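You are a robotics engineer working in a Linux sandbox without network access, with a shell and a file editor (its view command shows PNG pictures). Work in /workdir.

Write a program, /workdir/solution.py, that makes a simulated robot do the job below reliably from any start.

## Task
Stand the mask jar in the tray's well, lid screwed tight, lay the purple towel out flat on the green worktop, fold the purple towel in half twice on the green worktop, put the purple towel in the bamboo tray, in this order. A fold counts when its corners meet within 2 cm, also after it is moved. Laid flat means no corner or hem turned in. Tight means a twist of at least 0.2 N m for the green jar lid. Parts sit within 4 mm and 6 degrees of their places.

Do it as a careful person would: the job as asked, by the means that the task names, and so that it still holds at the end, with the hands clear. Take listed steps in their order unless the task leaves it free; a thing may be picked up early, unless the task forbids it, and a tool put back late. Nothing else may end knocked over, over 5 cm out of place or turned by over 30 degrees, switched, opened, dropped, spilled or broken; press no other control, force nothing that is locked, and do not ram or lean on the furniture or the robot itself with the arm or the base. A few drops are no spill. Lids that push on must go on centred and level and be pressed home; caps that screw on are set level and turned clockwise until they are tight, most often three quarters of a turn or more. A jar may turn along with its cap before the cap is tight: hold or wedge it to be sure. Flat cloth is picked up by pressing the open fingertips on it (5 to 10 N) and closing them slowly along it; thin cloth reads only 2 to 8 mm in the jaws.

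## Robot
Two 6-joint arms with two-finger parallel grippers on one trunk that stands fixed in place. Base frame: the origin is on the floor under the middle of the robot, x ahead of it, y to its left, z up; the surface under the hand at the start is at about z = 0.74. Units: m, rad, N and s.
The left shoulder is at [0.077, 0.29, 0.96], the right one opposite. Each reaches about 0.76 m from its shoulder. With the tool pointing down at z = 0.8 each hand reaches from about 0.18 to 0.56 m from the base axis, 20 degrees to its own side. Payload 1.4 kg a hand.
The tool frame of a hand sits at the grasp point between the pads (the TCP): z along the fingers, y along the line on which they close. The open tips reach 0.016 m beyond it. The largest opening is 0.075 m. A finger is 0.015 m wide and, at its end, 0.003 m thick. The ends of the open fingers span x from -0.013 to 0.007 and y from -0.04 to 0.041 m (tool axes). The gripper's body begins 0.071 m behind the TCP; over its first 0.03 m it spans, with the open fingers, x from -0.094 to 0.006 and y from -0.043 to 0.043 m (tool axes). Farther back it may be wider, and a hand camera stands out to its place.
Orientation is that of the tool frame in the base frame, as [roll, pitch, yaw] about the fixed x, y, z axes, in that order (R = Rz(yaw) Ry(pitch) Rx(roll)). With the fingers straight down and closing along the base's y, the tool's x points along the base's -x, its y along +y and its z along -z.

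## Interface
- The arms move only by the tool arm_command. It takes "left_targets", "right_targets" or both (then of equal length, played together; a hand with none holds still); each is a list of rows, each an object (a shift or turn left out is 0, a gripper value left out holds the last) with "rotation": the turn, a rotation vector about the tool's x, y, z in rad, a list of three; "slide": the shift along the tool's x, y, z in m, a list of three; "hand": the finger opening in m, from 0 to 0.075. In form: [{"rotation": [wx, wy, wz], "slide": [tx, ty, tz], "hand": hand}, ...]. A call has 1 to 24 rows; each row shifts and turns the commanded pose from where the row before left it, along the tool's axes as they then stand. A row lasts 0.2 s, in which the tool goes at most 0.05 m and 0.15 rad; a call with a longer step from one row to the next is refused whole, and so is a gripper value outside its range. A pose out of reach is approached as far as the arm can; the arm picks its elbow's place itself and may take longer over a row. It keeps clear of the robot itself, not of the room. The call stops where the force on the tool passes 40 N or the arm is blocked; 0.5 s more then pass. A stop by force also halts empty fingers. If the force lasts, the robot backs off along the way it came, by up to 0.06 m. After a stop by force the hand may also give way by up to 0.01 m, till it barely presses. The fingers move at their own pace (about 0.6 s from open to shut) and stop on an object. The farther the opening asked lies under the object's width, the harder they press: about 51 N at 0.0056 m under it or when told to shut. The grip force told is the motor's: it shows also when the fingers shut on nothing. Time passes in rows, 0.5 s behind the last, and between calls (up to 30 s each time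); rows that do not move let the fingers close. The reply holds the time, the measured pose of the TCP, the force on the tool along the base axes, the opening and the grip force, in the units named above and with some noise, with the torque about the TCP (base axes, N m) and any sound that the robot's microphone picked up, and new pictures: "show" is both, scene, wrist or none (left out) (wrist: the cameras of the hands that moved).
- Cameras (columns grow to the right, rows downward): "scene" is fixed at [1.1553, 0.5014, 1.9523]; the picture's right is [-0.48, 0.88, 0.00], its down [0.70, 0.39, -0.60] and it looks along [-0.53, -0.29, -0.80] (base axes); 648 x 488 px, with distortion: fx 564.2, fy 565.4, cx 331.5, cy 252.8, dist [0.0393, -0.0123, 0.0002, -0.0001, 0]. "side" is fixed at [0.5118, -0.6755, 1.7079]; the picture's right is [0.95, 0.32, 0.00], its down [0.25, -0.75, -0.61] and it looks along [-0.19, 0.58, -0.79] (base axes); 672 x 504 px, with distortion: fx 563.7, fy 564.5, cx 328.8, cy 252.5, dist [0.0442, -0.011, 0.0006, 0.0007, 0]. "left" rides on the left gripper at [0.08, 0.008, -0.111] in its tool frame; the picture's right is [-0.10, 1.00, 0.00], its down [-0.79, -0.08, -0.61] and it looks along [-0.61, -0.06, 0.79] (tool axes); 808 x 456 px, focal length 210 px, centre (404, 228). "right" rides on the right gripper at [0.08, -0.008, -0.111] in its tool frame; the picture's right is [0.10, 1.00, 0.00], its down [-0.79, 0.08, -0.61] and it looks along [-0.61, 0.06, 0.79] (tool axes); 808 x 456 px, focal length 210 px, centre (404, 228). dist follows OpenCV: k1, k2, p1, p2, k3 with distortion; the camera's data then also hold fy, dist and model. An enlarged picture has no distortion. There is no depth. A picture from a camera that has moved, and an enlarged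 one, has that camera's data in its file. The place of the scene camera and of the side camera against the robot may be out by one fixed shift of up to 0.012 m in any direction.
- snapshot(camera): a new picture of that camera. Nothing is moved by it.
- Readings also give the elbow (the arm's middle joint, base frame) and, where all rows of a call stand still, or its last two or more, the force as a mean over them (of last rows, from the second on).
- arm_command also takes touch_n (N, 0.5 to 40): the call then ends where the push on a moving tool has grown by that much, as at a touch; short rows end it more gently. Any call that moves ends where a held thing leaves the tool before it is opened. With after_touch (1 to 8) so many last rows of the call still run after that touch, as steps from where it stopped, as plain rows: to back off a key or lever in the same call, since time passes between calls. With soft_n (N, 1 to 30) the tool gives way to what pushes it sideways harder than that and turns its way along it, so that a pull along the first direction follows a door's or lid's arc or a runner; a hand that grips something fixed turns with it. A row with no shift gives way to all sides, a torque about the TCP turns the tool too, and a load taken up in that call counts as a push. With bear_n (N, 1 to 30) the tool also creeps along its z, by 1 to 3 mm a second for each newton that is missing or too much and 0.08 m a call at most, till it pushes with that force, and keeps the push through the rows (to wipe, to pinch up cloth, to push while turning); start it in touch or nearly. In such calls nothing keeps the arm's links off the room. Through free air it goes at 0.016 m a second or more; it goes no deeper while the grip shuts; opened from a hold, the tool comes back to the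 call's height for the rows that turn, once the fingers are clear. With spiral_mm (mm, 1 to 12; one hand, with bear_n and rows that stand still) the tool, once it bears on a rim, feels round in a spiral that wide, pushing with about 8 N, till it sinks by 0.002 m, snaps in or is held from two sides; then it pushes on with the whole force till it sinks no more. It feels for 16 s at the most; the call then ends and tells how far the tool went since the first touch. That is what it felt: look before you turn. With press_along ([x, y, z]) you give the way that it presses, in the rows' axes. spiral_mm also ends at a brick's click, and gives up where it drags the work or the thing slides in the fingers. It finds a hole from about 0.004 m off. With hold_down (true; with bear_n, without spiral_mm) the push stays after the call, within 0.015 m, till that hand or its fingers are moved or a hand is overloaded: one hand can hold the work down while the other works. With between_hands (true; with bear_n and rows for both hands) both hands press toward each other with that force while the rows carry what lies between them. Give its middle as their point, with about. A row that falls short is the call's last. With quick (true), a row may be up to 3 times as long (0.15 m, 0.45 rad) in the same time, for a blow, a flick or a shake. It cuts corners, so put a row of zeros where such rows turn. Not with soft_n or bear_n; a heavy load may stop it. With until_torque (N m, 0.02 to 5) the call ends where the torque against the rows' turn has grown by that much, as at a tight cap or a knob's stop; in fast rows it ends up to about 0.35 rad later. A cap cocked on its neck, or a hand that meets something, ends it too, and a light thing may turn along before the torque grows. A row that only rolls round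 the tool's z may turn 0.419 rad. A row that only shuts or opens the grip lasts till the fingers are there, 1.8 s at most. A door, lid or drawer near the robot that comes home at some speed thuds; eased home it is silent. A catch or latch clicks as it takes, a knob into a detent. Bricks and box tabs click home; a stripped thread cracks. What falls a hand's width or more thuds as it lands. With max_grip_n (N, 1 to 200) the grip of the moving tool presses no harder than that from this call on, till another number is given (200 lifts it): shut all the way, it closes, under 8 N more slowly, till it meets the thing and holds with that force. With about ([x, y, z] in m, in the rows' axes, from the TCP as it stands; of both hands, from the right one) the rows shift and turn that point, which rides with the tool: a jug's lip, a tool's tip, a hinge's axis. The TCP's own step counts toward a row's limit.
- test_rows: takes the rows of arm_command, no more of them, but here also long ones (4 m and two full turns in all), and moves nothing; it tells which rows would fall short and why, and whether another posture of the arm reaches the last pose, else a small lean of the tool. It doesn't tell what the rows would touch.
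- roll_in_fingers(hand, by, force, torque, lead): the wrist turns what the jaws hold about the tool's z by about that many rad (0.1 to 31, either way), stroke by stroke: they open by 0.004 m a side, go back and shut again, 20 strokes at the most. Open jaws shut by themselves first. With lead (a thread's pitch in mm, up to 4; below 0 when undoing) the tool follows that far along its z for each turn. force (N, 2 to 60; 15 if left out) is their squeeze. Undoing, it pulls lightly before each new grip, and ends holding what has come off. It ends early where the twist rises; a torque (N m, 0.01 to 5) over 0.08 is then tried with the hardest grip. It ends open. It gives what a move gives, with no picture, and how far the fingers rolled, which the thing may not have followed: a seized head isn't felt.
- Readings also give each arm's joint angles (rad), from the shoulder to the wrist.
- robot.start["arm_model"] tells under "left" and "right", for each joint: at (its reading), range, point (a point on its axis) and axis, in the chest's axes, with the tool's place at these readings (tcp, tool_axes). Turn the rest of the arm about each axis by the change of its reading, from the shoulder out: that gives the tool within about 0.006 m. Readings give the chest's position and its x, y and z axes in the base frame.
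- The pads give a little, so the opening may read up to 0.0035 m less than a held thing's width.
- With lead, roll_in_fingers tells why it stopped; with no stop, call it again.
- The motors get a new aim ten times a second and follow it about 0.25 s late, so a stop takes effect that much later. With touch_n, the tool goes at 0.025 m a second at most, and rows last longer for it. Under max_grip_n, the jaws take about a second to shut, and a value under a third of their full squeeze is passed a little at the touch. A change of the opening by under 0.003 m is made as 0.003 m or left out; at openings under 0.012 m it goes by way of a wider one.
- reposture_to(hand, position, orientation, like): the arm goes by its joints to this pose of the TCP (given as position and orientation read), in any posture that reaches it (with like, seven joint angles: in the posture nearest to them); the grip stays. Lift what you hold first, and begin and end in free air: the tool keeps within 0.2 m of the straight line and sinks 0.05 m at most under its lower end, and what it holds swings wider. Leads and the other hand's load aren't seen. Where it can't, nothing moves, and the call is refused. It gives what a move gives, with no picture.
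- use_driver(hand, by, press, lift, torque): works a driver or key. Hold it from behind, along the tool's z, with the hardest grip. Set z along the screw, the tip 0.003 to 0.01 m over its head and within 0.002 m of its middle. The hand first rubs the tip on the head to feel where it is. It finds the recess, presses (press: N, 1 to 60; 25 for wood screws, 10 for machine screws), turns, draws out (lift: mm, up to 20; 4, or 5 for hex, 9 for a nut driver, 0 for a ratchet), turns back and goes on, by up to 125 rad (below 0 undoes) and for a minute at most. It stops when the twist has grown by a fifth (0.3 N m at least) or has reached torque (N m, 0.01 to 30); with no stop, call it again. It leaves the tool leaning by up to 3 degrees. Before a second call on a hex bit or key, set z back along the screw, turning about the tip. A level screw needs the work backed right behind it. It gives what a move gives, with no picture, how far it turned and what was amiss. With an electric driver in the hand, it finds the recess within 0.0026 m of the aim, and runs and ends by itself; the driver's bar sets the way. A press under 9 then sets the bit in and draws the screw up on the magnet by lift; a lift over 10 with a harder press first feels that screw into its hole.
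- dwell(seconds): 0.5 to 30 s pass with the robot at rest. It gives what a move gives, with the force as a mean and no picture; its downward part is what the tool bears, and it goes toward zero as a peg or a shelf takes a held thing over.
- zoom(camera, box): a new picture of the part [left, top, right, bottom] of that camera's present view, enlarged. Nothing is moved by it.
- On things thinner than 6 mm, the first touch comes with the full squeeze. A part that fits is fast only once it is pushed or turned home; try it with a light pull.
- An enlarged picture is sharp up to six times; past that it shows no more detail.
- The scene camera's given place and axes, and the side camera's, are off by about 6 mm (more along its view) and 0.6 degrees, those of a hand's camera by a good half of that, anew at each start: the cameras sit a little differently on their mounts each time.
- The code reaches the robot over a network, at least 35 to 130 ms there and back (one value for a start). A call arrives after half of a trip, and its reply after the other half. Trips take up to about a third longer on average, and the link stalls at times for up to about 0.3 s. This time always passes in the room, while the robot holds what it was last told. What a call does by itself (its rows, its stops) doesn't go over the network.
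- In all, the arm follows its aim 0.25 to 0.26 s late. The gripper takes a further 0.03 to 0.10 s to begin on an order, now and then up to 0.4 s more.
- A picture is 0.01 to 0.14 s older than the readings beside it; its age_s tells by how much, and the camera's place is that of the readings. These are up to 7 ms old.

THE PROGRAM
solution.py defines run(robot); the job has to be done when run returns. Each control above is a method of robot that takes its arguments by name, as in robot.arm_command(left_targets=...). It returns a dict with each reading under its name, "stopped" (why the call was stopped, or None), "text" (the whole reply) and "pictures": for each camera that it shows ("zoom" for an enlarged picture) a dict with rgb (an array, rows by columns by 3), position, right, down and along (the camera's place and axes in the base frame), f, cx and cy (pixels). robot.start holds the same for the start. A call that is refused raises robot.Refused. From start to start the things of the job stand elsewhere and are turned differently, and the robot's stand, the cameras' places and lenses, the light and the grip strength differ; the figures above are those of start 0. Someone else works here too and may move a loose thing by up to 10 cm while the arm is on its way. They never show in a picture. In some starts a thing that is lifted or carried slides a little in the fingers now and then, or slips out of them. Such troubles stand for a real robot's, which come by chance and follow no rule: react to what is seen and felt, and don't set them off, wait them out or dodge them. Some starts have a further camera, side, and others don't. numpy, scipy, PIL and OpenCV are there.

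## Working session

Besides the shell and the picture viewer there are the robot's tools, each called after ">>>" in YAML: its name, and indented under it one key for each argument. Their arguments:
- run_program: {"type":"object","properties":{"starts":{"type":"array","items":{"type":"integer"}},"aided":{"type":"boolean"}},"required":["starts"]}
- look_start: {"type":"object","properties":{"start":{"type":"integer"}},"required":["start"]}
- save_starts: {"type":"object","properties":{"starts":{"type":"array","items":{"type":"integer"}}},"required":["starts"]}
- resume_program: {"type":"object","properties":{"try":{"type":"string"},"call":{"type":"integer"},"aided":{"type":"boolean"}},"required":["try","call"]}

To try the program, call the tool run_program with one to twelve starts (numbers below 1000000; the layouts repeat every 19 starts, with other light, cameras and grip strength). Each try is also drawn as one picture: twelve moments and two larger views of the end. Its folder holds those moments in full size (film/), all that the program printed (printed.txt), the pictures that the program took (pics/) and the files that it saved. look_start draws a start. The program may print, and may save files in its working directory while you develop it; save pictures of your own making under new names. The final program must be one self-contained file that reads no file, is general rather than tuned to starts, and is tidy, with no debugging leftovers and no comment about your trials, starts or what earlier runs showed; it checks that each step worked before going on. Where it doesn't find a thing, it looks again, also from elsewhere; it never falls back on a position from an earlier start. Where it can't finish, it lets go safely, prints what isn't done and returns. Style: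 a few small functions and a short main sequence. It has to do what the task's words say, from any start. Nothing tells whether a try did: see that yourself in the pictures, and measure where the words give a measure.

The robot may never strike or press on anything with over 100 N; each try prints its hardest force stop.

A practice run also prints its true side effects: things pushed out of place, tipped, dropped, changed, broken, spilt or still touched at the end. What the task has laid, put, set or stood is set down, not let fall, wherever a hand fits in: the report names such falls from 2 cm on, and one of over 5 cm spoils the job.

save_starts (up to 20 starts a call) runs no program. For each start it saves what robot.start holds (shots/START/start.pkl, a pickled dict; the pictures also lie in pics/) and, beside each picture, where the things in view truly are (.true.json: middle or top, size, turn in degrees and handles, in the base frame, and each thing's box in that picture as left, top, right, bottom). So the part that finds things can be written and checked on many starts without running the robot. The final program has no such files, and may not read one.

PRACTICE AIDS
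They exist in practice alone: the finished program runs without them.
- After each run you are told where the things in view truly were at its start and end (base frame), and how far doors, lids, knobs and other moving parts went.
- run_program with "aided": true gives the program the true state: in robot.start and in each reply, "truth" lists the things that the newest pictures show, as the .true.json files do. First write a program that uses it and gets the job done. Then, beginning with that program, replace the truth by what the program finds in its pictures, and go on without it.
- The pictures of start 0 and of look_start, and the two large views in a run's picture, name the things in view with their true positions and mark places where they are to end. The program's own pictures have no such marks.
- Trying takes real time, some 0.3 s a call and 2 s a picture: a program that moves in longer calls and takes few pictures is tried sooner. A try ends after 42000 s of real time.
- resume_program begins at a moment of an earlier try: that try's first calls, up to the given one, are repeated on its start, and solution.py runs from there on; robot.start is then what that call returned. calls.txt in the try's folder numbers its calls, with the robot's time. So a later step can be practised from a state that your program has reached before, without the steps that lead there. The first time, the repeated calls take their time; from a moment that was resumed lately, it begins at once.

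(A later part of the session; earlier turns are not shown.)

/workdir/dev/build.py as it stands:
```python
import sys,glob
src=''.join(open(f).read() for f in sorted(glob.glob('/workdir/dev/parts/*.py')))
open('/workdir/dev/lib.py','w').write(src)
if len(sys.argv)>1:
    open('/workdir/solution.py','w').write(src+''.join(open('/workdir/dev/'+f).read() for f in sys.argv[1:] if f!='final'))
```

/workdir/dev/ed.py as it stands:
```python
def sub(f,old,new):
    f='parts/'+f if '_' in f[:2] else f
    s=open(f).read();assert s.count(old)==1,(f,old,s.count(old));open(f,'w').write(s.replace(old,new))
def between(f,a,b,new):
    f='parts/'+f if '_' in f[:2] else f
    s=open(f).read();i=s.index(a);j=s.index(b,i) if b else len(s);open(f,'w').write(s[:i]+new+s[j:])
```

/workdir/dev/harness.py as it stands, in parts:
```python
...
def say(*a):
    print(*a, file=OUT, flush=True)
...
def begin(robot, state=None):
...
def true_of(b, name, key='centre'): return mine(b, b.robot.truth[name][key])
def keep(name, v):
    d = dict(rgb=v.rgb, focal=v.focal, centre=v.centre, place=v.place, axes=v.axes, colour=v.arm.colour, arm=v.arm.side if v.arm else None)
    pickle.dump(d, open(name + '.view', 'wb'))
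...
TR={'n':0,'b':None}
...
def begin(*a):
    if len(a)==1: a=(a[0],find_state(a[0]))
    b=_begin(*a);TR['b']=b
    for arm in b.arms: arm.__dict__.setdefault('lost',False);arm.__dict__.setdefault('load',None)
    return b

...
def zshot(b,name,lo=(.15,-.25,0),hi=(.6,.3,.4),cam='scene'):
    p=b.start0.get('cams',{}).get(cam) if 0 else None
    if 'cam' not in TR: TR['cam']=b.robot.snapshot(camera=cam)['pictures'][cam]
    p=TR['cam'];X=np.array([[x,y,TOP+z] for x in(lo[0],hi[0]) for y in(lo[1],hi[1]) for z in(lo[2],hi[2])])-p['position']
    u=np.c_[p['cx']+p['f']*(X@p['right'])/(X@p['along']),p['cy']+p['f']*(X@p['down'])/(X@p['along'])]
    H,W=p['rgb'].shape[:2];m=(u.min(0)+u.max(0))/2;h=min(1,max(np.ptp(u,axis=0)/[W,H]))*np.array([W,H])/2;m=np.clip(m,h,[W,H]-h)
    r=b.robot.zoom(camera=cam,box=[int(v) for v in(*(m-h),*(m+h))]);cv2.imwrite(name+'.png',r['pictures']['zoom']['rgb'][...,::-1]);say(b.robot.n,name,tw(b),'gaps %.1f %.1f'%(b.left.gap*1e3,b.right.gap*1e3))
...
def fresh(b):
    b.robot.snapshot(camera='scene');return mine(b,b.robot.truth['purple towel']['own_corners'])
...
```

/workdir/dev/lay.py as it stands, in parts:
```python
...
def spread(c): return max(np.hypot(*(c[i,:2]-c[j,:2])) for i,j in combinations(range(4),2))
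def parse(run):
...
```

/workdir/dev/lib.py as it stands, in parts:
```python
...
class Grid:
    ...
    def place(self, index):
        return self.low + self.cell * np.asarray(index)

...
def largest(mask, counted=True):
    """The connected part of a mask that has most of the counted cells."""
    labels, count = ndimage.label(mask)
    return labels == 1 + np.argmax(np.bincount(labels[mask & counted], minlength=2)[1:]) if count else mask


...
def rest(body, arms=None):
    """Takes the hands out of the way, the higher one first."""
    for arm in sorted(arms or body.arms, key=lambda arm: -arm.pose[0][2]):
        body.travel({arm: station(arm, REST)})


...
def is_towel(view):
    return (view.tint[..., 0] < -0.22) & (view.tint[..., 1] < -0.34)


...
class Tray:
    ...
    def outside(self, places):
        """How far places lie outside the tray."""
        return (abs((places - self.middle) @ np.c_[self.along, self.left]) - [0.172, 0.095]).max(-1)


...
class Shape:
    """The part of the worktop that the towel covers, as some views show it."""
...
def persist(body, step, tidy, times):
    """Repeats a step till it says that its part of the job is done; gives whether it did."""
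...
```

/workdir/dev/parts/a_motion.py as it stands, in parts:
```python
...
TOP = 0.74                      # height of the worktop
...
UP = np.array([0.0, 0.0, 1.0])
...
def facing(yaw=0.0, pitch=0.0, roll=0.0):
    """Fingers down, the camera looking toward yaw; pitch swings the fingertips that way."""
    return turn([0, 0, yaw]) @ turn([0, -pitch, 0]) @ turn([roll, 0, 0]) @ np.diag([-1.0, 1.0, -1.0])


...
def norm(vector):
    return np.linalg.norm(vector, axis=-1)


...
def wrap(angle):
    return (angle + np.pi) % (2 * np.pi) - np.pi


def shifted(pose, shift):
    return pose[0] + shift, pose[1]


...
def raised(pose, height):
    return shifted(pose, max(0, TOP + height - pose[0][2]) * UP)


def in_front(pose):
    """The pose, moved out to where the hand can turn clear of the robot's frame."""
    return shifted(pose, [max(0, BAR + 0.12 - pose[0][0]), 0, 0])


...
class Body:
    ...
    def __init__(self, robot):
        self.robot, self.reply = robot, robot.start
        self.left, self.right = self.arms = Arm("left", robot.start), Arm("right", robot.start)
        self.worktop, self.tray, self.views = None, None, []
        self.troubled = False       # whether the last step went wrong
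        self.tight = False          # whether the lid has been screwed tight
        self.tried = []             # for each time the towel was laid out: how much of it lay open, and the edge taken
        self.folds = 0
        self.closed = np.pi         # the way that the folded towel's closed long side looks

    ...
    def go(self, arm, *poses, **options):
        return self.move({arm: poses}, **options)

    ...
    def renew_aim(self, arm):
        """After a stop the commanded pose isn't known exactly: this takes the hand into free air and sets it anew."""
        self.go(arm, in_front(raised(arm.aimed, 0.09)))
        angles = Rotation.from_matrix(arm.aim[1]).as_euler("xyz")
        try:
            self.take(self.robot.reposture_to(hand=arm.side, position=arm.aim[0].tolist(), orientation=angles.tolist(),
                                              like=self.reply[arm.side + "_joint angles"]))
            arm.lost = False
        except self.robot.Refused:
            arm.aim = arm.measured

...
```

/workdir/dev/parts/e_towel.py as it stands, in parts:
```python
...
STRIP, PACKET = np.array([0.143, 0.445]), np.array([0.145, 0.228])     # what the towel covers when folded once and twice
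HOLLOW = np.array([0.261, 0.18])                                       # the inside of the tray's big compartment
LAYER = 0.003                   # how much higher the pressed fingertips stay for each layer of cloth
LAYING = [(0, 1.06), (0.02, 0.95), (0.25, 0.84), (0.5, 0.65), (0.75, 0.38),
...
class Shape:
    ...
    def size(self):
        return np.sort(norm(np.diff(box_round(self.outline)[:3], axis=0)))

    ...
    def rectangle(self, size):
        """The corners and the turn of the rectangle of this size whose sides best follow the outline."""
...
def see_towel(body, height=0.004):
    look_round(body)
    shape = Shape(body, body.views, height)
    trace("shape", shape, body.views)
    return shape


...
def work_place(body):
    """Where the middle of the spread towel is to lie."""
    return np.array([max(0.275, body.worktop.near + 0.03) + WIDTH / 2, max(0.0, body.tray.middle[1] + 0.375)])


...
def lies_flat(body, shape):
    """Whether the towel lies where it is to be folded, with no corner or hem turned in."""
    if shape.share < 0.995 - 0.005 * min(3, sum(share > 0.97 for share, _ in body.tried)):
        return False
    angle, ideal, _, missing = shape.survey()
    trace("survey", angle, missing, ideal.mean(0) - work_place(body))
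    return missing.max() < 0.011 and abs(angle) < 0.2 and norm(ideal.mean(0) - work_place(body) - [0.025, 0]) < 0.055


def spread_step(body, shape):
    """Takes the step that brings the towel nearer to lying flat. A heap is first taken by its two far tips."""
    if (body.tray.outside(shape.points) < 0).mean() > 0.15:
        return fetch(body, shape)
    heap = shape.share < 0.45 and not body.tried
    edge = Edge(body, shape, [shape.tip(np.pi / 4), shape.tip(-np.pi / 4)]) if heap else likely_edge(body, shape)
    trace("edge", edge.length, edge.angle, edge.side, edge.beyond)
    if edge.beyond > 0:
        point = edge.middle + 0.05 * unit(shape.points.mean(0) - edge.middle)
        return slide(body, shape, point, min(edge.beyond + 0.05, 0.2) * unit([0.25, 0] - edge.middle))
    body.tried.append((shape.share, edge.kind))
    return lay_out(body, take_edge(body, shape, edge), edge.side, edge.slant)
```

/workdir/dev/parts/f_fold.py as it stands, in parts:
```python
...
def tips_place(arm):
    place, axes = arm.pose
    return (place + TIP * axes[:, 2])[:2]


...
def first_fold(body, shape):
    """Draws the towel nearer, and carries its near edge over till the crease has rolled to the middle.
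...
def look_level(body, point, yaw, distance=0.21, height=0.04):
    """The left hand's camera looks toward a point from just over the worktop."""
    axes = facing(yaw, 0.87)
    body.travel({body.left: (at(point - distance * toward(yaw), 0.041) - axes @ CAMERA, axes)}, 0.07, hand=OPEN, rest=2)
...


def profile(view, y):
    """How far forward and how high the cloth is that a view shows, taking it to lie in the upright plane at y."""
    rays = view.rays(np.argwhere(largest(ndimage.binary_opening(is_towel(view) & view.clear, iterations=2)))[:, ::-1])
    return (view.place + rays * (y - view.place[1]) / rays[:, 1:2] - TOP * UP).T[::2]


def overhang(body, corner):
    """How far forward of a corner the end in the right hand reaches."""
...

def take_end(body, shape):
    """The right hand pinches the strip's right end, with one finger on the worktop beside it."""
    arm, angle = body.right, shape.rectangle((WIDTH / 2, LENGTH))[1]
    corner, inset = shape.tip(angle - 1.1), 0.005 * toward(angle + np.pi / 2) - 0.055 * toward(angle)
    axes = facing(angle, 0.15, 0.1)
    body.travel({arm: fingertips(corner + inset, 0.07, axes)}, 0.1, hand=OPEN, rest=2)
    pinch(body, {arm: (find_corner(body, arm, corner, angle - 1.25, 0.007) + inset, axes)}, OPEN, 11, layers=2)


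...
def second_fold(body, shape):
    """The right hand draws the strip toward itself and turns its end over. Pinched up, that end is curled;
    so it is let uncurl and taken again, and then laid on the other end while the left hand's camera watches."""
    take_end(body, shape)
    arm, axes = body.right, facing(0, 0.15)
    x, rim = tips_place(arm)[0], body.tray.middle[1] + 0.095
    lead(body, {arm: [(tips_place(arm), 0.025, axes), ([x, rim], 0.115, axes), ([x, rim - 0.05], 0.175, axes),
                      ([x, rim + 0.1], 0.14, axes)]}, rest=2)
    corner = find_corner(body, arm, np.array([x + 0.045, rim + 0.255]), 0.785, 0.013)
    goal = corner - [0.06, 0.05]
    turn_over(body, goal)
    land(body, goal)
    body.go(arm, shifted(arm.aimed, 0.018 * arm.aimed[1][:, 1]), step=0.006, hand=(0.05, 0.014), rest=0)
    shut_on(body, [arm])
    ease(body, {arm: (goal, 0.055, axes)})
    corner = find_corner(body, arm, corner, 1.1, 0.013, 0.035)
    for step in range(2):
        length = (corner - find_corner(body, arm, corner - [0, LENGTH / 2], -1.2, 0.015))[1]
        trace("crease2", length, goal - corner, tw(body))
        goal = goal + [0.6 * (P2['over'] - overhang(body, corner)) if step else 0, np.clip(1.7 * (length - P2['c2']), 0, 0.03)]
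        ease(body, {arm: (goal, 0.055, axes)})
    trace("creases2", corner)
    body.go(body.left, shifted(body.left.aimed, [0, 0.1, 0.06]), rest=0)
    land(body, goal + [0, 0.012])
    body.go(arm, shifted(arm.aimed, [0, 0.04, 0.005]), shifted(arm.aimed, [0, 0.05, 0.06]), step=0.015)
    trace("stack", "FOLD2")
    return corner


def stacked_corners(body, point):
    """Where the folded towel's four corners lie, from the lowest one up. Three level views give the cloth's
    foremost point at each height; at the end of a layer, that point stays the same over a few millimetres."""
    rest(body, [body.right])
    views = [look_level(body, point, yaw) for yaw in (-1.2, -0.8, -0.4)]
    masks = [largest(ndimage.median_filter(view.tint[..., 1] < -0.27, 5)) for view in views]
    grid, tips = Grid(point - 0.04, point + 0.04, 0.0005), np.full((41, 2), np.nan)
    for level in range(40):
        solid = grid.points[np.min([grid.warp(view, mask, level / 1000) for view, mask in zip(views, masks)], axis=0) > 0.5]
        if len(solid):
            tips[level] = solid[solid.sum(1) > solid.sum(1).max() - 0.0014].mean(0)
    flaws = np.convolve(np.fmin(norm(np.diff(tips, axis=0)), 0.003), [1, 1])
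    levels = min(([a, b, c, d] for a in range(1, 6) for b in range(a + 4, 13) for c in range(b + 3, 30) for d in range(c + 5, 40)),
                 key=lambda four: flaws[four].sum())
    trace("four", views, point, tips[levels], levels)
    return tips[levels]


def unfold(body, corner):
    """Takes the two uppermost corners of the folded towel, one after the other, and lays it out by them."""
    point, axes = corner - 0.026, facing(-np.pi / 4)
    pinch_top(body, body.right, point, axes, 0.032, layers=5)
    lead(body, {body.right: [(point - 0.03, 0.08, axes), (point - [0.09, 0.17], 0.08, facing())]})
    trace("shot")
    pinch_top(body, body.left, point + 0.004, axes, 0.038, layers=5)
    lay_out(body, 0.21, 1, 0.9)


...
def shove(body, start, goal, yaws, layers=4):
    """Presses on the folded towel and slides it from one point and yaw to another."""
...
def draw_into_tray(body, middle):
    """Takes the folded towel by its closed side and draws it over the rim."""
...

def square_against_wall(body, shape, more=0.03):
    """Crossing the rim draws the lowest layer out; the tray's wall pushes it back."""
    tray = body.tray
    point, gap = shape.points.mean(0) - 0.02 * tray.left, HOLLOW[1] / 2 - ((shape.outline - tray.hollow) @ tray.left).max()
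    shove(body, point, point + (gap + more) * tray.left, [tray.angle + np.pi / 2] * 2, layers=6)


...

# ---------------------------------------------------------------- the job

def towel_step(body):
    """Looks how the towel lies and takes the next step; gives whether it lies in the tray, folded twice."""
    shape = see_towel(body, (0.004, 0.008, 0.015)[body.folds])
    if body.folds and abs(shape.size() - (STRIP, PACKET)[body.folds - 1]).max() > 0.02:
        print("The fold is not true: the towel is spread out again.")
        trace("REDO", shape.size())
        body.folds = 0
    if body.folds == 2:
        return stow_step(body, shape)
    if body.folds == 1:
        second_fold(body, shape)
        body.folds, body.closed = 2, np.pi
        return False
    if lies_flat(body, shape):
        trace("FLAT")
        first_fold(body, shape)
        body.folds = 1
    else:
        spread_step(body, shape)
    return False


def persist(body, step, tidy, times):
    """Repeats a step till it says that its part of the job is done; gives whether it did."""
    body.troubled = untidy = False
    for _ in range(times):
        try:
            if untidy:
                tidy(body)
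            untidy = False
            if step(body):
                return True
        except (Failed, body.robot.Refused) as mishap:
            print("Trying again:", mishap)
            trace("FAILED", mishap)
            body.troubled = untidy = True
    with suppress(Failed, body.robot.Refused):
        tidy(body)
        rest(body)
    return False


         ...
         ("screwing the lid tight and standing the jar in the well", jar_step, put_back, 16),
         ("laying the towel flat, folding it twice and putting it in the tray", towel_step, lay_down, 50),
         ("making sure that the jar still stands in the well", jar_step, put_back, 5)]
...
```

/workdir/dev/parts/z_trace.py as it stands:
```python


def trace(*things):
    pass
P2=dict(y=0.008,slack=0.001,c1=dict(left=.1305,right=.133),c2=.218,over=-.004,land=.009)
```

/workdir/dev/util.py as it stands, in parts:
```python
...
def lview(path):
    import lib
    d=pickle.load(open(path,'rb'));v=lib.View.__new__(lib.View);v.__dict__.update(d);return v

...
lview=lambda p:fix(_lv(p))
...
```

```bash
cd /workdir/dev && cat > t_.py <<'E'
from lay import *
f=lambda v:'(%3d,%3d)'%tuple(v[:2])
for c in parse('119'):
    if 'SQ' in c:
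        print(c['d'][9:],c['n'],end=' ')
        for k in('F2','IN','SQ','SQ2'):
            p=c[k];d=p[1:]-p[0]
            if k=='F2': d=np.c_[-d[:,1],d[:,0]]
            print('|',*map(f,d),'%2d'%spread(p),end=' ')
        print(c['SQ'][:,2].astype(int))
E
python3 t_.py; grep -h "^size" ../runs/119_start*/dev.txt | tr -s ' ' | cut -c1-70 | paste - - | head -20
```

```text
200 313 | ( -3, 11) (  2, 13) ( 10,  9) 13 | ( -5,  3) ( -1, 14) (  9, 19) 21 | ( -6,  2) ( -1, 10) (  9, 10) 17 | ( -6, -4) ( -1,  2) (  9,  1) 15 [ 8 14 17 25]
200 524 | ( -6, -1) (-17, -3) (-15, -9) 17 | ( -6, -9) (-18, -8) (-14,-11) 19 | ( -7, -5) (-19, -2) (-14, -3) 19 | ( -7, -6) (-19, -2) (-13, -5) 19 [12 14 18 26]
201 502 | ( -6, 11) (-13, 13) (  2, -2) 21 | ( -6,  3) (-15,  6) ( 10,  8) 25 | ( -5,  4) (-14,  7) (  9,  7) 23 | ( -5,  3) (-14,  4) (  8,  4) 22 [ 8 14 20 28]
202 398 | ( -3,  9) ( -2,  8) (  8,  6) 11 | ( -4,  0) ( -3,  3) (  8,  4) 12 | ( -4,  0) ( -2,  1) (  8,  1) 12 | ( -4,  0) ( -2,  0) (  9,  1) 13 [ 8 14 22 27]
202 599 | ( -6,  7) ( -4, 17) ( -1,  6) 17 | (-11, -8) (-14,  1) ( -5,  1) 14 | (-11, -8) (-14,  1) ( -4,  1) 14 | (-12, -7) (-14, -1) ( -3,  0) 14 [ 8 15 20 29]
203 243 | (  2,  9) (  6, 10) ( 10,  4) 11 | ( -1,  1) ( -1,  2) (  5,  5)  7 | ( -1,  0) (  0,  0) (  7,  2)  8 | ( -2,  0) ( -1,  0) (  8,  5) 11 [ 8 14 19 29]
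203 486 | ( -3,  0) (-17,  4) (-20, -2) 20 | (  3,-19) (-12,-14) (-10,-12) 19 | (  4, -9) (-11, -4) ( -9, -1) 15 | ( -2, -3) (-17,  1) (-12,  6) 17 [ 8 13 16 30]
204 503 | ( -4, 15) ( -7, 18) (  5, 16) 19 | (-11, -7) (-16, -2) ( -6, -5) 16 | (-11, -6) (-16, -1) ( -5, -5) 16 | (-12, -5) (-17, -2) ( -4, -2) 17 [ 8 13 18 26]
205 427 | ( -1,  5) ( 10, 24) ( 12, 20) 26 | ( -1,  2) ( 21, 32) ( 18, 31) 38 | ( -1,  1) ( 20, 25) ( 18, 25) 32 | ( -2, -4) ( 20,  7) ( 18,  9) 24 [11 17 17 22]
205 587 | ( -5,  1) ( -1, 18) (  5, 13) 18 | ( -7,-17) (-11,  1) ( -2,  4) 21 | ( -9,-18) (-12,  1) ( -2,  3) 22 | (-11,-17) (-13, -1) ( -3, -1) 20 [ 9 13 14 20]
206 316 | (  0, 14) (  9, 39) (  7, 34) 40 | ( -6,  1) (  3, 41) (  5, 43) 43 | ( -6,  2) (  2, 37) (  4, 37) 37 | ( -5,  1) (  3, 13) (  5, 18) 19 [ 9 15  8 16]
206 514 | ( -8, 10) ( -8,  6) (  1,  2) 12 | ( -8,  0) ( -9, -2) (  4,  4) 14 | ( -7, -1) ( -9, -2) (  5,  1) 14 | ( -7,  0) ( -9,  0) (  5,  0) 14 [ 8 14 20 25]
207 427 | (  2, 11) ( 11, 10) ( 11,  3) 14 | ( -1,  2) (  6,  6) (  7,  5)  8 | ( -1,  1) (  8,  2) (  9,  2) 10 | ( -1, -1) (  8,  0) ( 13,  7) 16 [ 8 13 22 28]
208 346 | ( -2, 11) ( -1, 19) (  7, 15) 19 | ( -5, -2) ( -8, 16) (  1, 22) 24 | ( -5, -4) ( -6, 10) (  3, 10) 16 | ( -4, -5) ( -4,  6) (  5,  6) 14 [ 9 13 12 21]
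208 536 | ( -1,  7) (  4, 11) ( 13,  9) 15 | ( -4,  1) (  1,  6) ( 10, 11) 17 | ( -4,  1) (  2,  3) ( 11,  5) 15 | ( -4,  1) (  2,  1) ( 12,  3) 16 [ 8 13 23 30]
209 478 | ( -3,  3) ( -9,  1) (  3,  1) 12 | ( -5, -3) (-13, -3) (  1,  4) 15 | ( -6,  0) (-13,  0) (  3,  2) 16 | ( -6,  0) (-13, -1) (  2,  2) 15 [ 8 15 23 31]
210 408 | ( -5,  6) (-13,  5) ( -7, -6) 13 | (-10, -5) (-17, -5) ( -7, -6) 17 | ( -9, -4) (-17, -4) ( -6, -5) 17 | (-10, -3) (-17, -3) ( -4, -3) 17 [ 8 12 16 28]
210 587 | ( -5, -4) (-11, -6) (  1, -9) 12 | (  6,-22) ( -4,-25) ( 11,-19) 25 | (  5,-11) ( -4,-15) ( 10, -8) 15 | (  3,  3) ( -5, -1) ( 14,  1) 19 [ 8 14 18 35]
211 375 | ( -6,  5) ( -8,  8) (  5,  1) 14 | ( -8, -7) (-12, -6) (  2, -6) 14 | ( -9, -6) (-13, -4) (  3, -5) 16 | ( -9, -5) (-13, -4) (  5, -4) 18 [10 14 21 30]
211 560 | (  0, 16) (  0,  9) (  7,  2) 16 | ( -5,  4) ( -6, -7) ( 16, -1) 22 | ( -3,  5) ( -6, -7) ( 15, -2) 21 | ( -4,  4) ( -7, -5) ( 14,  0) 21 [ 8 18 20 26]
size [137.1 230.8] tray [0. 0.] over [ -1.8 -13. ]	size [131.1 230.7] tray [0. 0.] over [ -1.5 -11.5]
size [133.4 235.3] tray [0. 0.] over [ 3. -12.]	size [132. 235.5] tray [0. 0.] over [ 4.6 -12.5]
size [129. 234.] tray [0. 0.] over [ -7.8 -15.6]	size [125.7 232.8] tray [0. 5.] over [ -9.8 -16.3]
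size [133.5 223.5] tray [0. 0.] over [ -6. -11.]	size [131.5 225.6] tray [0. 2.] over [-6.1 -9. ]
size [138.8 230.2] tray [0. 0.] over [-13.5 -10.5]	size [133.5 231. ] tray [0. 0.] over [-13.5 -10.5]
size [126. 222.] tray [0. 1.] over [-17.5 -18.5]	size [125.4 222.1] tray [0. 9.] over [-18.1 -14.8]
size [126. 229.5] tray [0. 0.] over [ -7.3 -19.5]	size [122.9 228.7] tray [-1. 14.] over [ -8.2 -15.4]
size [136.5 229.5] tray [0. 0.] over [ -7.6 -13.2]	size [130.6 233.8] tray [0. 3.] over [-5. -9.8]
size [149.5 220.5] tray [0. 0.] over [-17. -9.4]	size [135.1 223.8] tray [0. 0.] over [-15.6 -7.4]
size [141. 231.] tray [0. 0.] over [ -4. -10.2]	size [132.1 231.8] tray [0. 0.] over [-5.5 -9.2]
size [158.5 224.2] tray [0. 0.] over [ -9.5 -10. ]	size [142.4 224.3] tray [0. 0.] over [-10.5 -9.4]
size [132.5 228.2] tray [0. 0.] over [ -8.1 -10.7]	size [130.9 227.2] tray [0. 1.] over [ -9.5 -10.5]
size [135. 220.5] tray [0. 0.] over [-10.5 -12.5]	size [125.3 223. ] tray [0. 0.] over [-11. -12.5]
size [138.3 225. ] tray [0. 0.] over [-14.5 -12.5]	size [136.5 225. ] tray [0. 3.] over [-14.5 -10. ]
size [133.5 223.5] tray [0. 0.] over [-10.5 -10. ]	size [132. 226.5] tray [0. 2.] over [ -9. -10.5]
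size [132.6 228.1] tray [0. 1.] over [ -1.5 -11. ]	size [127.5 229.3] tray [0. 1.] over [ -1.5 -15.5]
size [133.9 236.8] tray [0. 0.] over [ -3.9 -10.6]	size [134.6 237.7] tray [0. 1.] over [-1.8 -9.1]
size [136.9 229.8] tray [0. 0.] over [-8.1 -9.9]	size [118.6 234.4] tray [0. 0.] over [ -2.2 -10.6]
size [127.7 228.8] tray [0. 0.] over [-11.5 -16. ]	size [126. 229.5] tray [-1. 8.] over [-10.8 -14.3]
size [138. 229.5] tray [0. 0.] over [ -8. -12.7]	size [127.6 229.5] tray [0. 2.] over [ -9.6 -14.2]
```

```bash
cd /workdir/dev && cp -r parts parts_119 && cat > e_.py <<'E'
from ed import *
between('f_fold.py','def profile(view, y):','def take_end(body, shape):','''def foremost(view, y, low, high):
    """How far forward the cloth reaches between two heights, taking it to lie in the upright plane at y."""
    rays = view.rays(np.moveaxis(np.indices(view.rgb.shape[:2])[::-1], 0, -1))
    x, _, height = np.moveaxis(view.place + rays * (y - view.place[1]) / rays[..., 1:2] - TOP * UP, -1, 0)
    cloth = ndimage.binary_opening(is_towel(view) & view.clear, iterations=2)
    return max(x[largest(cloth & (low < height) & (height < high))], default=np.nan)


def shortfall(body, corner):
    """How far the end in the right hand has to go forward to come down on a corner; nothing if they don't show together."""
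    view = look_level(body, corner, -1.45, 0.25, 0.11)
    short = foremost(view, corner[1], -0.02, 0.016) - foremost(view, tips_place(body.right)[1], 0.058, 0.15) + P2['over']
    trace("beyond", P2['over'] - short, view)
    return short if abs(short) < 0.04 else 0.0


''')
sub('f_fold.py',"0.6 * (P2['over'] - overhang(body, corner)) if step else 0","0.6 * shortfall(body, corner) if step else 0")
sub('f_fold.py','''    """Where the folded towel's four corners lie, from the lowest one up. Three level views give the cloth's
    foremost point at each height; at the end of a layer, that point stays the same over a few millimetres."""''',
'''    """Where the folded towel's four corners lie, and how unsure each is. Three level views give the cloth's
    foremost point at each height; at the end of a layer, that point stays the same over a few millimetres."""''')
sub('f_fold.py','range(b + 3, 30)','range(b + 4, 30)')
sub('f_fold.py','''    trace("four", views, point, tips[levels], levels)
    return tips[levels]
''','''    trace("four", views, point, tips[levels], levels)
    return tips[levels], flaws[levels]


def corners_meet(body, point):
    """Whether the four corners meet with something to spare for the move; less is asked to spare each time the towel is folded anew."""
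    corners, flaws = stacked_corners(body, point)
    apart, spare = norm(corners[:, None] - corners).max(), 0.75 ** body.foldings
    trace("meet", apart, np.ptp(corners[:, 1]), flaws[1:].sum(), spare)
    return apart < MEET - 0.003 * spare and np.ptp(corners[:, 1]) < MEET - 0.0075 * spare and flaws[1:].sum() * spare < 0.0033
''')
between('f_fold.py','def square_against_wall','# ---------------------------------------------------------------- the job','''def square_against_wall(body, shape):
    """Crossing the rim draws the lowest layer out; the tray's wall pushes it back."""
    tray = body.tray
    point, gap = shape.points.mean(0) - 0.02 * tray.left, HOLLOW[1] / 2 - ((shape.outline - tray.hollow) @ tray.left).max()
    shove(body, point, point + (gap + 0.03) * tray.left, [tray.angle + np.pi / 2] * 2, layers=6)
    body.squarings += 1


def stow_step(body, shape):
    """Takes the next step in putting the folded towel in the tray; gives whether it lies there."""
    tray, (corners, angle) = body.tray, shape.rectangle(PACKET)
    middle, beside = corners.mean(0), tray.hollow + 0.24 * tray.left
    body.closed += wrap(2 * (angle - body.closed)) / 2
    swing = wrap(tray.angle - np.pi / 2 - body.closed)
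    over = (abs((shape.outline - tray.hollow) @ np.c_[tray.along, tray.left]) - HOLLOW / 2).max(0)
    trace("stow", over, shape.size(), swing)
    if (over < [0.008, 0.003]).all():
        if body.squarings > 2 or body.squarings and shape.size()[0] < 0.139:
            return True
        square_against_wall(body, shape)
    elif norm(middle - tray.hollow) < 0.06:
        shove(body, middle, tray.hollow, (0, swing), layers=6)
    elif tray.outside(shape.outline).min() < -0.01:
        body.folds = 0
    elif norm(middle - beside) < 0.03 and abs(swing) < 0.2:
        draw_into_tray(body, middle)
    else:
        shove(body, middle, beside, (np.pi / 4 - swing / 2, np.pi / 4 + swing / 2))
        body.closed += swing
    return False


''')
between('f_fold.py','def towel_step','def persist','''def towel_step(body):
    """Looks how the towel lies and takes the next step; gives whether it lies in the tray, folded twice."""
    shape = see_towel(body, (0.004, 0.008, 0.015)[body.folds])
    excess = shape.size() - (STRIP if body.folds == 1 else PACKET)
    if body.folds and not -0.02 * body.folds < excess.min() <= excess.max() < 0.02:
        print("The fold is not true: the towel is spread out again.")
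        trace("REDO", shape.size())
        body.folds = 0
    if body.folds == 2:
        return stow_step(body, shape)
    if body.folds == 1:
        corner = second_fold(body, shape)
        body.folds, body.closed, body.squarings = 2 if corners_meet(body, corner) else 0, np.pi, 0
        if not body.folds:
            print("The corners don't meet closely enough: the towel is folded anew.")
            unfold(body, corner)
    elif lies_flat(body, shape):
        trace("FLAT")
        first_fold(body, shape)
        body.folds, body.tried, body.foldings = 1, [], body.foldings + 1
    else:
        spread_step(body, shape)
    return False


''')
sub('f_fold.py','''    point, axes = corner - 0.026, facing(-np.pi / 4)
''','''    rest(body)
    point, axes = corner - 0.026, facing(-np.pi / 4)
''')
sub('f_fold.py','towel_step, lay_down, 50)','towel_step, lay_down, 80)')
sub('a_motion.py','''        self.folds = 0
''','''        self.folds = 0              # how many folds the towel has now
        self.foldings = 0           # how often its folding was begun
        self.squarings = 0          # how often it was pushed against the tray's wall
''')
sub('a_motion.py','''        self.go(arm, in_front(raised(arm.aimed, 0.09)))
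''','''        for aside in [0, 0, 0], [0, 0.06 * arm.sign, 0], [0.05, 0, 0]:
            if not self.go(arm, start := shifted(arm.aimed, aside), in_front(raised(start, 0.09))):
                break
''')
sub('e_towel.py','tray.middle[1] + 0.375','tray.middle[1] + 0.39')
sub('e_towel.py','''    return missing.max() < 0.011 and abs(angle) < 0.2 and norm(ideal.mean(0) - work_place(body) - [0.025, 0]) < 0.055''',
'''    off = ideal.mean(0) - work_place(body)
    return missing.max() < 0.011 and abs(angle) < 0.2 and norm(off - [0.025, 0]) < 0.055 and off[1] > -0.025''')
sub('e_towel.py','not body.tried\n','not body.tried and not body.foldings\n')
sub('e_towel.py','LAYER = 0.003 ','MEET = 0.02                     # how near the corners of a fold have to come\nLAYER = 0.003 ')
sub('z_trace.py','y=0.008,slack=0.001,c1=dict(left=.1305,right=.133),c2=.218','y=0.0095,slack=0.001,c1=dict(left=.131,right=.1345),c2=.219')
E
python3 e_.py; grep -n "def trace" -A75 harness.py | cut -c1-220
```

```text
196:def trace(tag,*a):
197-    b=TR['b'];out=[]
198-    if tag=='held' or b is None: return
199-    if tag=='shot': shot(b,f's{b.robot.n+1}');say(b.robot.n,'shot',tw(b));return
200-    if tag=='shape':
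201-        mosaic(b,a[0],a[1],f'o{b.robot.n}');keep_all(f'views_{b.robot.n}',a[1]);save_state(b);say(b.robot.n,'shape %.3f'%a[0].share,tw(b),*a[2:]);return
202-    if a and isinstance(a[0],View):
203-        v,th,pose=a[:3];I=v.rgb.copy()
204-        for p in v.pixels(pose[0]+th.points@pose[1].T): cv2.circle(I,(int(p[0]+.5),int(p[1]+.5)),1,(255,0,0),-1)
205-        TR['n']+=1;cv2.imwrite(f"m{TR['n']}.png",I[::-1,::-1,::-1]);keep(f"m{TR['n']}",v);out.append(f"[m{TR['n']}] {th.name}")
206-        a=((pose[0]-TOP*UP),)+a[3:]
207-    for x in a:
208-        if isinstance(x,Arm):
209-            r=b.reply;out.append(f"{x.side[0]} {np.round((x.pose[0]-TOP*UP)*1e3).astype(int).tolist()} {rpy(x)} Fz {r[x.side+'_wrist_force'][2]} gap {x.gap*1e3:.1f}".replace(', ',' '))
210-        elif isinstance(x,tuple): out.append(str(np.round((x[0]-TOP*UP)*1e3,1)))
211-        elif isinstance(x,np.ndarray): out.append(str(np.round(x*1e3,1)))
212-        elif isinstance(x,float): out.append(f'{x:.4g}' if abs(x)<.1 else f'{x:.2f}')
213-        else: out.append(str(x))
214-    say(b.robot.n,tag,*out)
215-    if tag=='step': save_state(b,tight=b.tight);keep_all(f'views_{b.robot.n}',b.views)
216-    T=b.robot.truth
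217-    if getattr(b.robot,'watch',0) and tag in('turned','down','lid above seat','tight','seated','aligned') and 'mask jar' in T:
218-        say('      true',*[f"{n[-3:]} {np.round((true_of(b,n)-TOP*UP)*1e3).astype(int)} yaw {T[n]['yaw']} tilt {T[n]['tilt']}" for n in('green jar lid','mask jar')])
219-def find_state(robot):
220-    import glob
221-    if robot.start['t']==0: return None
222-    j=np.r_[np.array(robot.start['left_joint angles'])[JOINTS],np.array(robot.start['right_joint angles'])[JOINTS]]
223-    for f in sorted(glob.glob('/workdir/runs/0[5-9]*/state_*.pkl')+glob.glob('/workdir/runs/[1-9]*/state_*.pkl')):
224-        try: st=pickle.load(open(f,'rb'))
225-        except Exception: continue
226-        if abs(np.r_[st['arms'][0]['joints'],st['arms'][1]['joints']]-j).max()<1e-6: say('from',f);return f
227-    raise RuntimeError('no state')
228-_begin=begin
229-def begin(*a):
230-    if len(a)==1: a=(a[0],find_state(a[0]))
231-    b=_begin(*a);TR['b']=b
232-    for arm in b.arms: arm.__dict__.setdefault('lost',False);arm.__dict__.setdefault('load',None)
233-    return b
234-
235-def tr(b,tag):
236-    b.robot.snapshot(camera='left');T=b.robot.truth
237-    l,j=np.array(T['green jar lid']['centre']),np.array(T['mask jar']['centre'])
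238-    say('   TRUE',tag,'lid-jar',(l-j)*1e3,'jar',j*1e3,'tilt',T['green jar lid']['tilt'],T['mask jar']['tilt'])
239-
240-def zshot(b,name,lo=(.15,-.25,0),hi=(.6,.3,.4),cam='scene'):
241-    p=b.start0.get('cams',{}).get(cam) if 0 else None
242-    if 'cam' not in TR: TR['cam']=b.robot.snapshot(camera=cam)['pictures'][cam]
243-    p=TR['cam'];X=np.array([[x,y,TOP+z] for x in(lo[0],hi[0]) for y in(lo[1],hi[1]) for z in(lo[2],hi[2])])-p['position']
244-    u=np.c_[p['cx']+p['f']*(X@p['right'])/(X@p['along']),p['cy']+p['f']*(X@p['down'])/(X@p['along'])]
245-    H,W=p['rgb'].shape[:2];m=(u.min(0)+u.max(0))/2;h=min(1,max(np.ptp(u,axis=0)/[W,H]))*np.array([W,H])/2;m=np.clip(m,h,[W,H]-h)
246-    r=b.robot.zoom(camera=cam,box=[int(v) for v in(*(m-h),*(m+h))]);cv2.imwrite(name+'.png',r['pictures']['zoom']['rgb'][...,::-1]);say(b.robot.n,name,tw(b),'gaps %.1f %.1f'%(b.left.gap*1e3,b.right.gap*1e3))
247-_trace=trace
248:def trace(*a):
249-    try: _trace(*a)
250-    except Exception as e: say('TRACE ERROR',a[0],repr(e))
251-def fresh(b):
252-    b.robot.snapshot(camera='scene');return mine(b,b.robot.truth['purple towel']['own_corners'])
253-def pairs(b,tag):
254-    c=fresh(b);o=np.argsort(c[:,1]);I=lambda a:np.round(a*1e3).astype(int).tolist();out=[]
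255-    top=TR.get('top',[0,3])
256-    for p in (o[:2],o[2:]):
257-        p=sorted(p,key=lambda k:k in top);out+=[I(c[p[1],:2]-c[p[0],:2]),'z',I(c[p,2]-TOP)]
258-    say(b.robot.n,tag,'top-bottom R/L',*out,'at',I(c[o[0],:2]),I(c[o[3],:2]))
259-def stack2(b,tag):
260-    c=fresh(b);t=b.robot.truth['purple towel'];u=heading(c[:,:2].mean(0)-mine(b,t['centre'])[:2])-.57
261-    u=np.round(u/(np.pi/2)+(.0))*np.pi/2 if abs(wrap(4*u))<1.2 else u
262-    stack(b,heading(c[:,:2].mean(0)-mine(b,t['centre'])[:2])+.57 if TR.get('free') else np.round((heading(c[:,:2].mean(0)-mine(b,t['centre'])[:2])+.57)/(np.pi/2))*np.pi/2,f'{b.robot.n} {tag}',(2,3,0,1))
263-_trace2=trace
264:def trace(tag,*a):
265-    b=TR['b']
266-    try:
267-        if tag=='corner':
268-            v,tip,h=a;I=v.rgb.copy();p=v.pixels(at(tip,h));cv2.circle(I,(int(p[0]+.5),int(p[1]+.5)),3,(255,255,0),-1);cv2.imwrite(f'c{b.robot.n}.png',I[::-1,::-1,::-1]);keep(f'c{b.robot.n}',v);pickle.dump((tip,mine(b
269-            if 'purple towel' in b.robot.truth:
270-                c=mine(b,b.robot.truth['purple towel']['own_corners'])[:,:2];d=(tip-c)*1e3
271-                say(b.robot.n,'corner',v.arm.side[0],np.round(tip*1e3),'seen-true',[(k,*np.round(d[k],1).tolist()) for k in range(4) if norm(d[k])<45])
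272-        elif tag=='look': v=look(b,a[0],[at(a[1]+.06*c,.01) for c in CORNERS]);keep(f'l{b.robot.n}',v);cv2.imwrite(f'l{b.robot.n}.png',v.rgb[::-1,::-1,::-1])
273-        elif tag=='pairs': pairs(b,a[0])
274-        elif tag=='stack': stack2(b,a[0])
275-        else: _trace2(tag,*a)
276-    except Exception as e: say('TRACE ERROR',tag,repr(e))
277-_trace3=trace
278:def trace(tag,*a):
279-    b=TR['b']
280-    if tag=='pic':
281-        p=a[0].pose[0];zshot(b,f'p{b.robot.n}',(p[0]-.08,p[1]-.07,0),(p[0]+.08,p[1]+.12,.08))
282-    else: _trace3(tag,*a)
283-_trace4=trace
284:def trace(tag,*a):
285-    b=TR['b']
286-    if tag=='beyond':
287-        v=a[1];cv2.imwrite(f'l{b.robot.n}.png',v.rgb[::-1,::-1,::-1]);keep(f'l{b.robot.n}',v);out=''
288-        if 'purple towel' in b.robot.truth: c=mine(b,b.robot.truth['purple towel']['own_corners']);out='true %.1f'%((c[:2,0].max()-c[2:,0].max())*1e3)
289-        say(b.robot.n,'beyond %.1f'%(a[0]*1e3),out)
290-    else: _trace4(tag,*a)
291-
292-_trace5=trace
293:def trace(tag,*a):
294-    b=TR['b']
295-    if tag=='bite':
296-        v=a[-1];cv2.imwrite(f'b{b.robot.n}.png',v.rgb[::-1,::-1,::-1]);keep(f'b{b.robot.n}',v);_trace5(tag,np.array(a[:-1]),tips_place(b.right),b.right,tw(b))
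297-    else: _trace5(tag,*a)
```

```bash
cd /workdir/dev && grep -n "def save_state" -A16 harness.py | cut -c1-260; cat > exp79.py <<'E'
Q=dict(mode='all')
def lay(b,tag):
    c=fresh(b)[TR['ord']];say(b.robot.n,'LAY',tag,np.round((c-TOP*UP)*1e3).astype(int).tolist());return c
def tray_at(b): return np.round(true_of(b,'bamboo tray')[:2]*1e3)
_t9=trace
def trace(tag,*a):
    b=TR['b']
    if tag in('creases','creases2'): pass
    elif tag=='crease': say(b.robot.n,tag,np.array(a)*1e3)
    elif tag=='crease2': say(b.robot.n,tag,np.r_[a[0],a[1]]*1e3,a[2])
    elif tag=='FLAT': say(b.robot.n,'PARAMS',b.foldings,P2);d=fresh(b)[:,:2];TR['ord']=[np.argmax(d@k) for k in([1,1],[-1,1],[-1,-1],[1,-1])]
    elif (tag,*a[:1])==('pairs','FOLD1'): lay(b,'F1')
    elif tag=='stack' and a[0]=='END': lay(b,'IN')
    elif tag in('pairs','stack'): pass
    elif tag=='four':
        n=b.robot.n
        for k,v in enumerate(a[0][::-1]): keep(f'f2_{n-2+k}',v)
        T=lay(b,'F2');pickle.dump((a[1],T),open(f'f2_{n}.true','wb'));e=(a[2]-T[:,:2])*1e3
        say(n,'four',a[3],np.round(e-np.nanmedian(e,0)).tolist())
    else: _t9(tag,*a)
def endwall(b):
    tray=b.tray;shape=Shape(b,b.views,.015)
    point,gap=shape.points.mean(0)-0.02*tray.along+.02*tray.left,HOLLOW[0]/2+((shape.outline-tray.hollow)@tray.along).min()
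    shove(b,point,point-(gap+0.025)*tray.along,[tray.angle]*2,layers=6);say('gap',gap*1e3)
def run(robot):
    import traceback
    t=time.time();b=begin(robot)
    try:
        if not b.tight: say('JAR DONE',persist(b,jar_step,put_back,16))
        for i in range(2):
            done=persist(b,towel_step,lay_down,40);say(b.robot.n,'TOWEL DONE',done,b.foldings,b.squarings)
            if not done: break
            lay(b,'SQ');t0=tray_at(b)
            with suppress(Failed): endwall(b)
            rest(b);lay(b,'SQ2');say('tray',tray_at(b)-t0)
            zshot(b,f'e{b.robot.n}',(*(b.tray.middle-[.18,.1]),0),(*(b.tray.middle+[.18,.1]),.05))
            b.folds=0;b.foldings=0;b.tried=[(0,0)]
            if b.robot.n>450: break
    except Exception: say(traceback.format_exc())
    say('wall',time.time()-t,b.reply['t'])
E
python3 build.py harness.py exp79.py && python3 -m pyflakes lib.py 2>/dev/null | head; cat > t_.py <<'E'
from util import *
import lib,glob,time
from lib import *
for f in sorted(glob.glob('/workdir/runs/119_start20[09]/l*.view')):
    v=lview(f);t=time.time();y=v.place[1]-.25
    print(f,foremost(v,y-.03,.058,.15)-foremost(v,y,-.02,.016),time.time()-t)
E
python3 t_.py; grep -h beyond ../runs/119_start20[09]/dev.txt
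```

```text
22:def save_state(b, **extra):
23-    st = dict(arms=[{k: v for k, v in a.__dict__.items() if k not in('reply','load')} for a in b.arms], top=b.worktop.numbers, n=b.robot.n, truth=b.robot.truth,
24-              extra={**getattr(b, 'extra', {}), **extra}, model=b.start0, job={k:getattr(b,k) for k in('tight','tried','folds','closed','troubled')}, tray=b.tray.__dict__)
25-    b.extra = st['extra']
26-    pickle.dump(st, open(f'state_{b.robot.n}.pkl', 'wb')); pass
27-def begin(robot, state=None):
28-    r = Counting(robot)
29-    if state is None:
30-        b = Body(r); b.start0 = {k: v for k, v in robot.start.items() if k != 'pictures'}; b.views = survey(b)
31-        keep_all('views',b.views)
32-        T = r.truth; c = T.get('green worktop', {}).get('top'); w = b.worktop
33-        b.extra = {}
34-        if c:
35-            mid = np.array([w.far - .305 - .003, (w.left + w.right) / 2 + .001]); b.extra['gauge'] = (np.array(c[:2]), mid, w.numbers[0])
36-        save_state(b); return b
37-    st = pickle.load(open(state, 'rb')); b = Body.__new__(Body); b.robot = r; r.n = st['n']; r.truth = {**st['truth'], **r.truth}
38-    b.left, b.right = b.arms = Arm.__new__(Arm), Arm.__new__(Arm)
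/workdir/runs/119_start200/l263.view 0.0019213096107251748 0.06647396087646484
/workdir/runs/119_start200/l458.view -0.0033113542194931345 0.05504655838012695
/workdir/runs/119_start200/l776.view 0.004653624235704756 0.054465532302856445
/workdir/runs/119_start209/l283.view 0.013801683151274169 0.054122209548950195
/workdir/runs/119_start209/l474.view 0.006686714270753014 0.05288505554199219
/workdir/runs/119_start209/l656.view 0.004266304119651287 0.0521540641784668
263 beyond 1.3 true 6.0
458 beyond -2.4 true -3.8
776 beyond 5.7 true 4.1
283 beyond 14.2 true 8.9
474 beyond 484.9 true -7.9
656 beyond 5.5 true -4.9
```

```bash
cd /workdir/dev && sed -i "s/for k in('tight','tried','folds','closed','troubled')/for k in('tight','tried','folds','closed','troubled','foldings','squarings')/" harness.py && python3 build.py harness.py exp79.py
```

```text
(no output)
```

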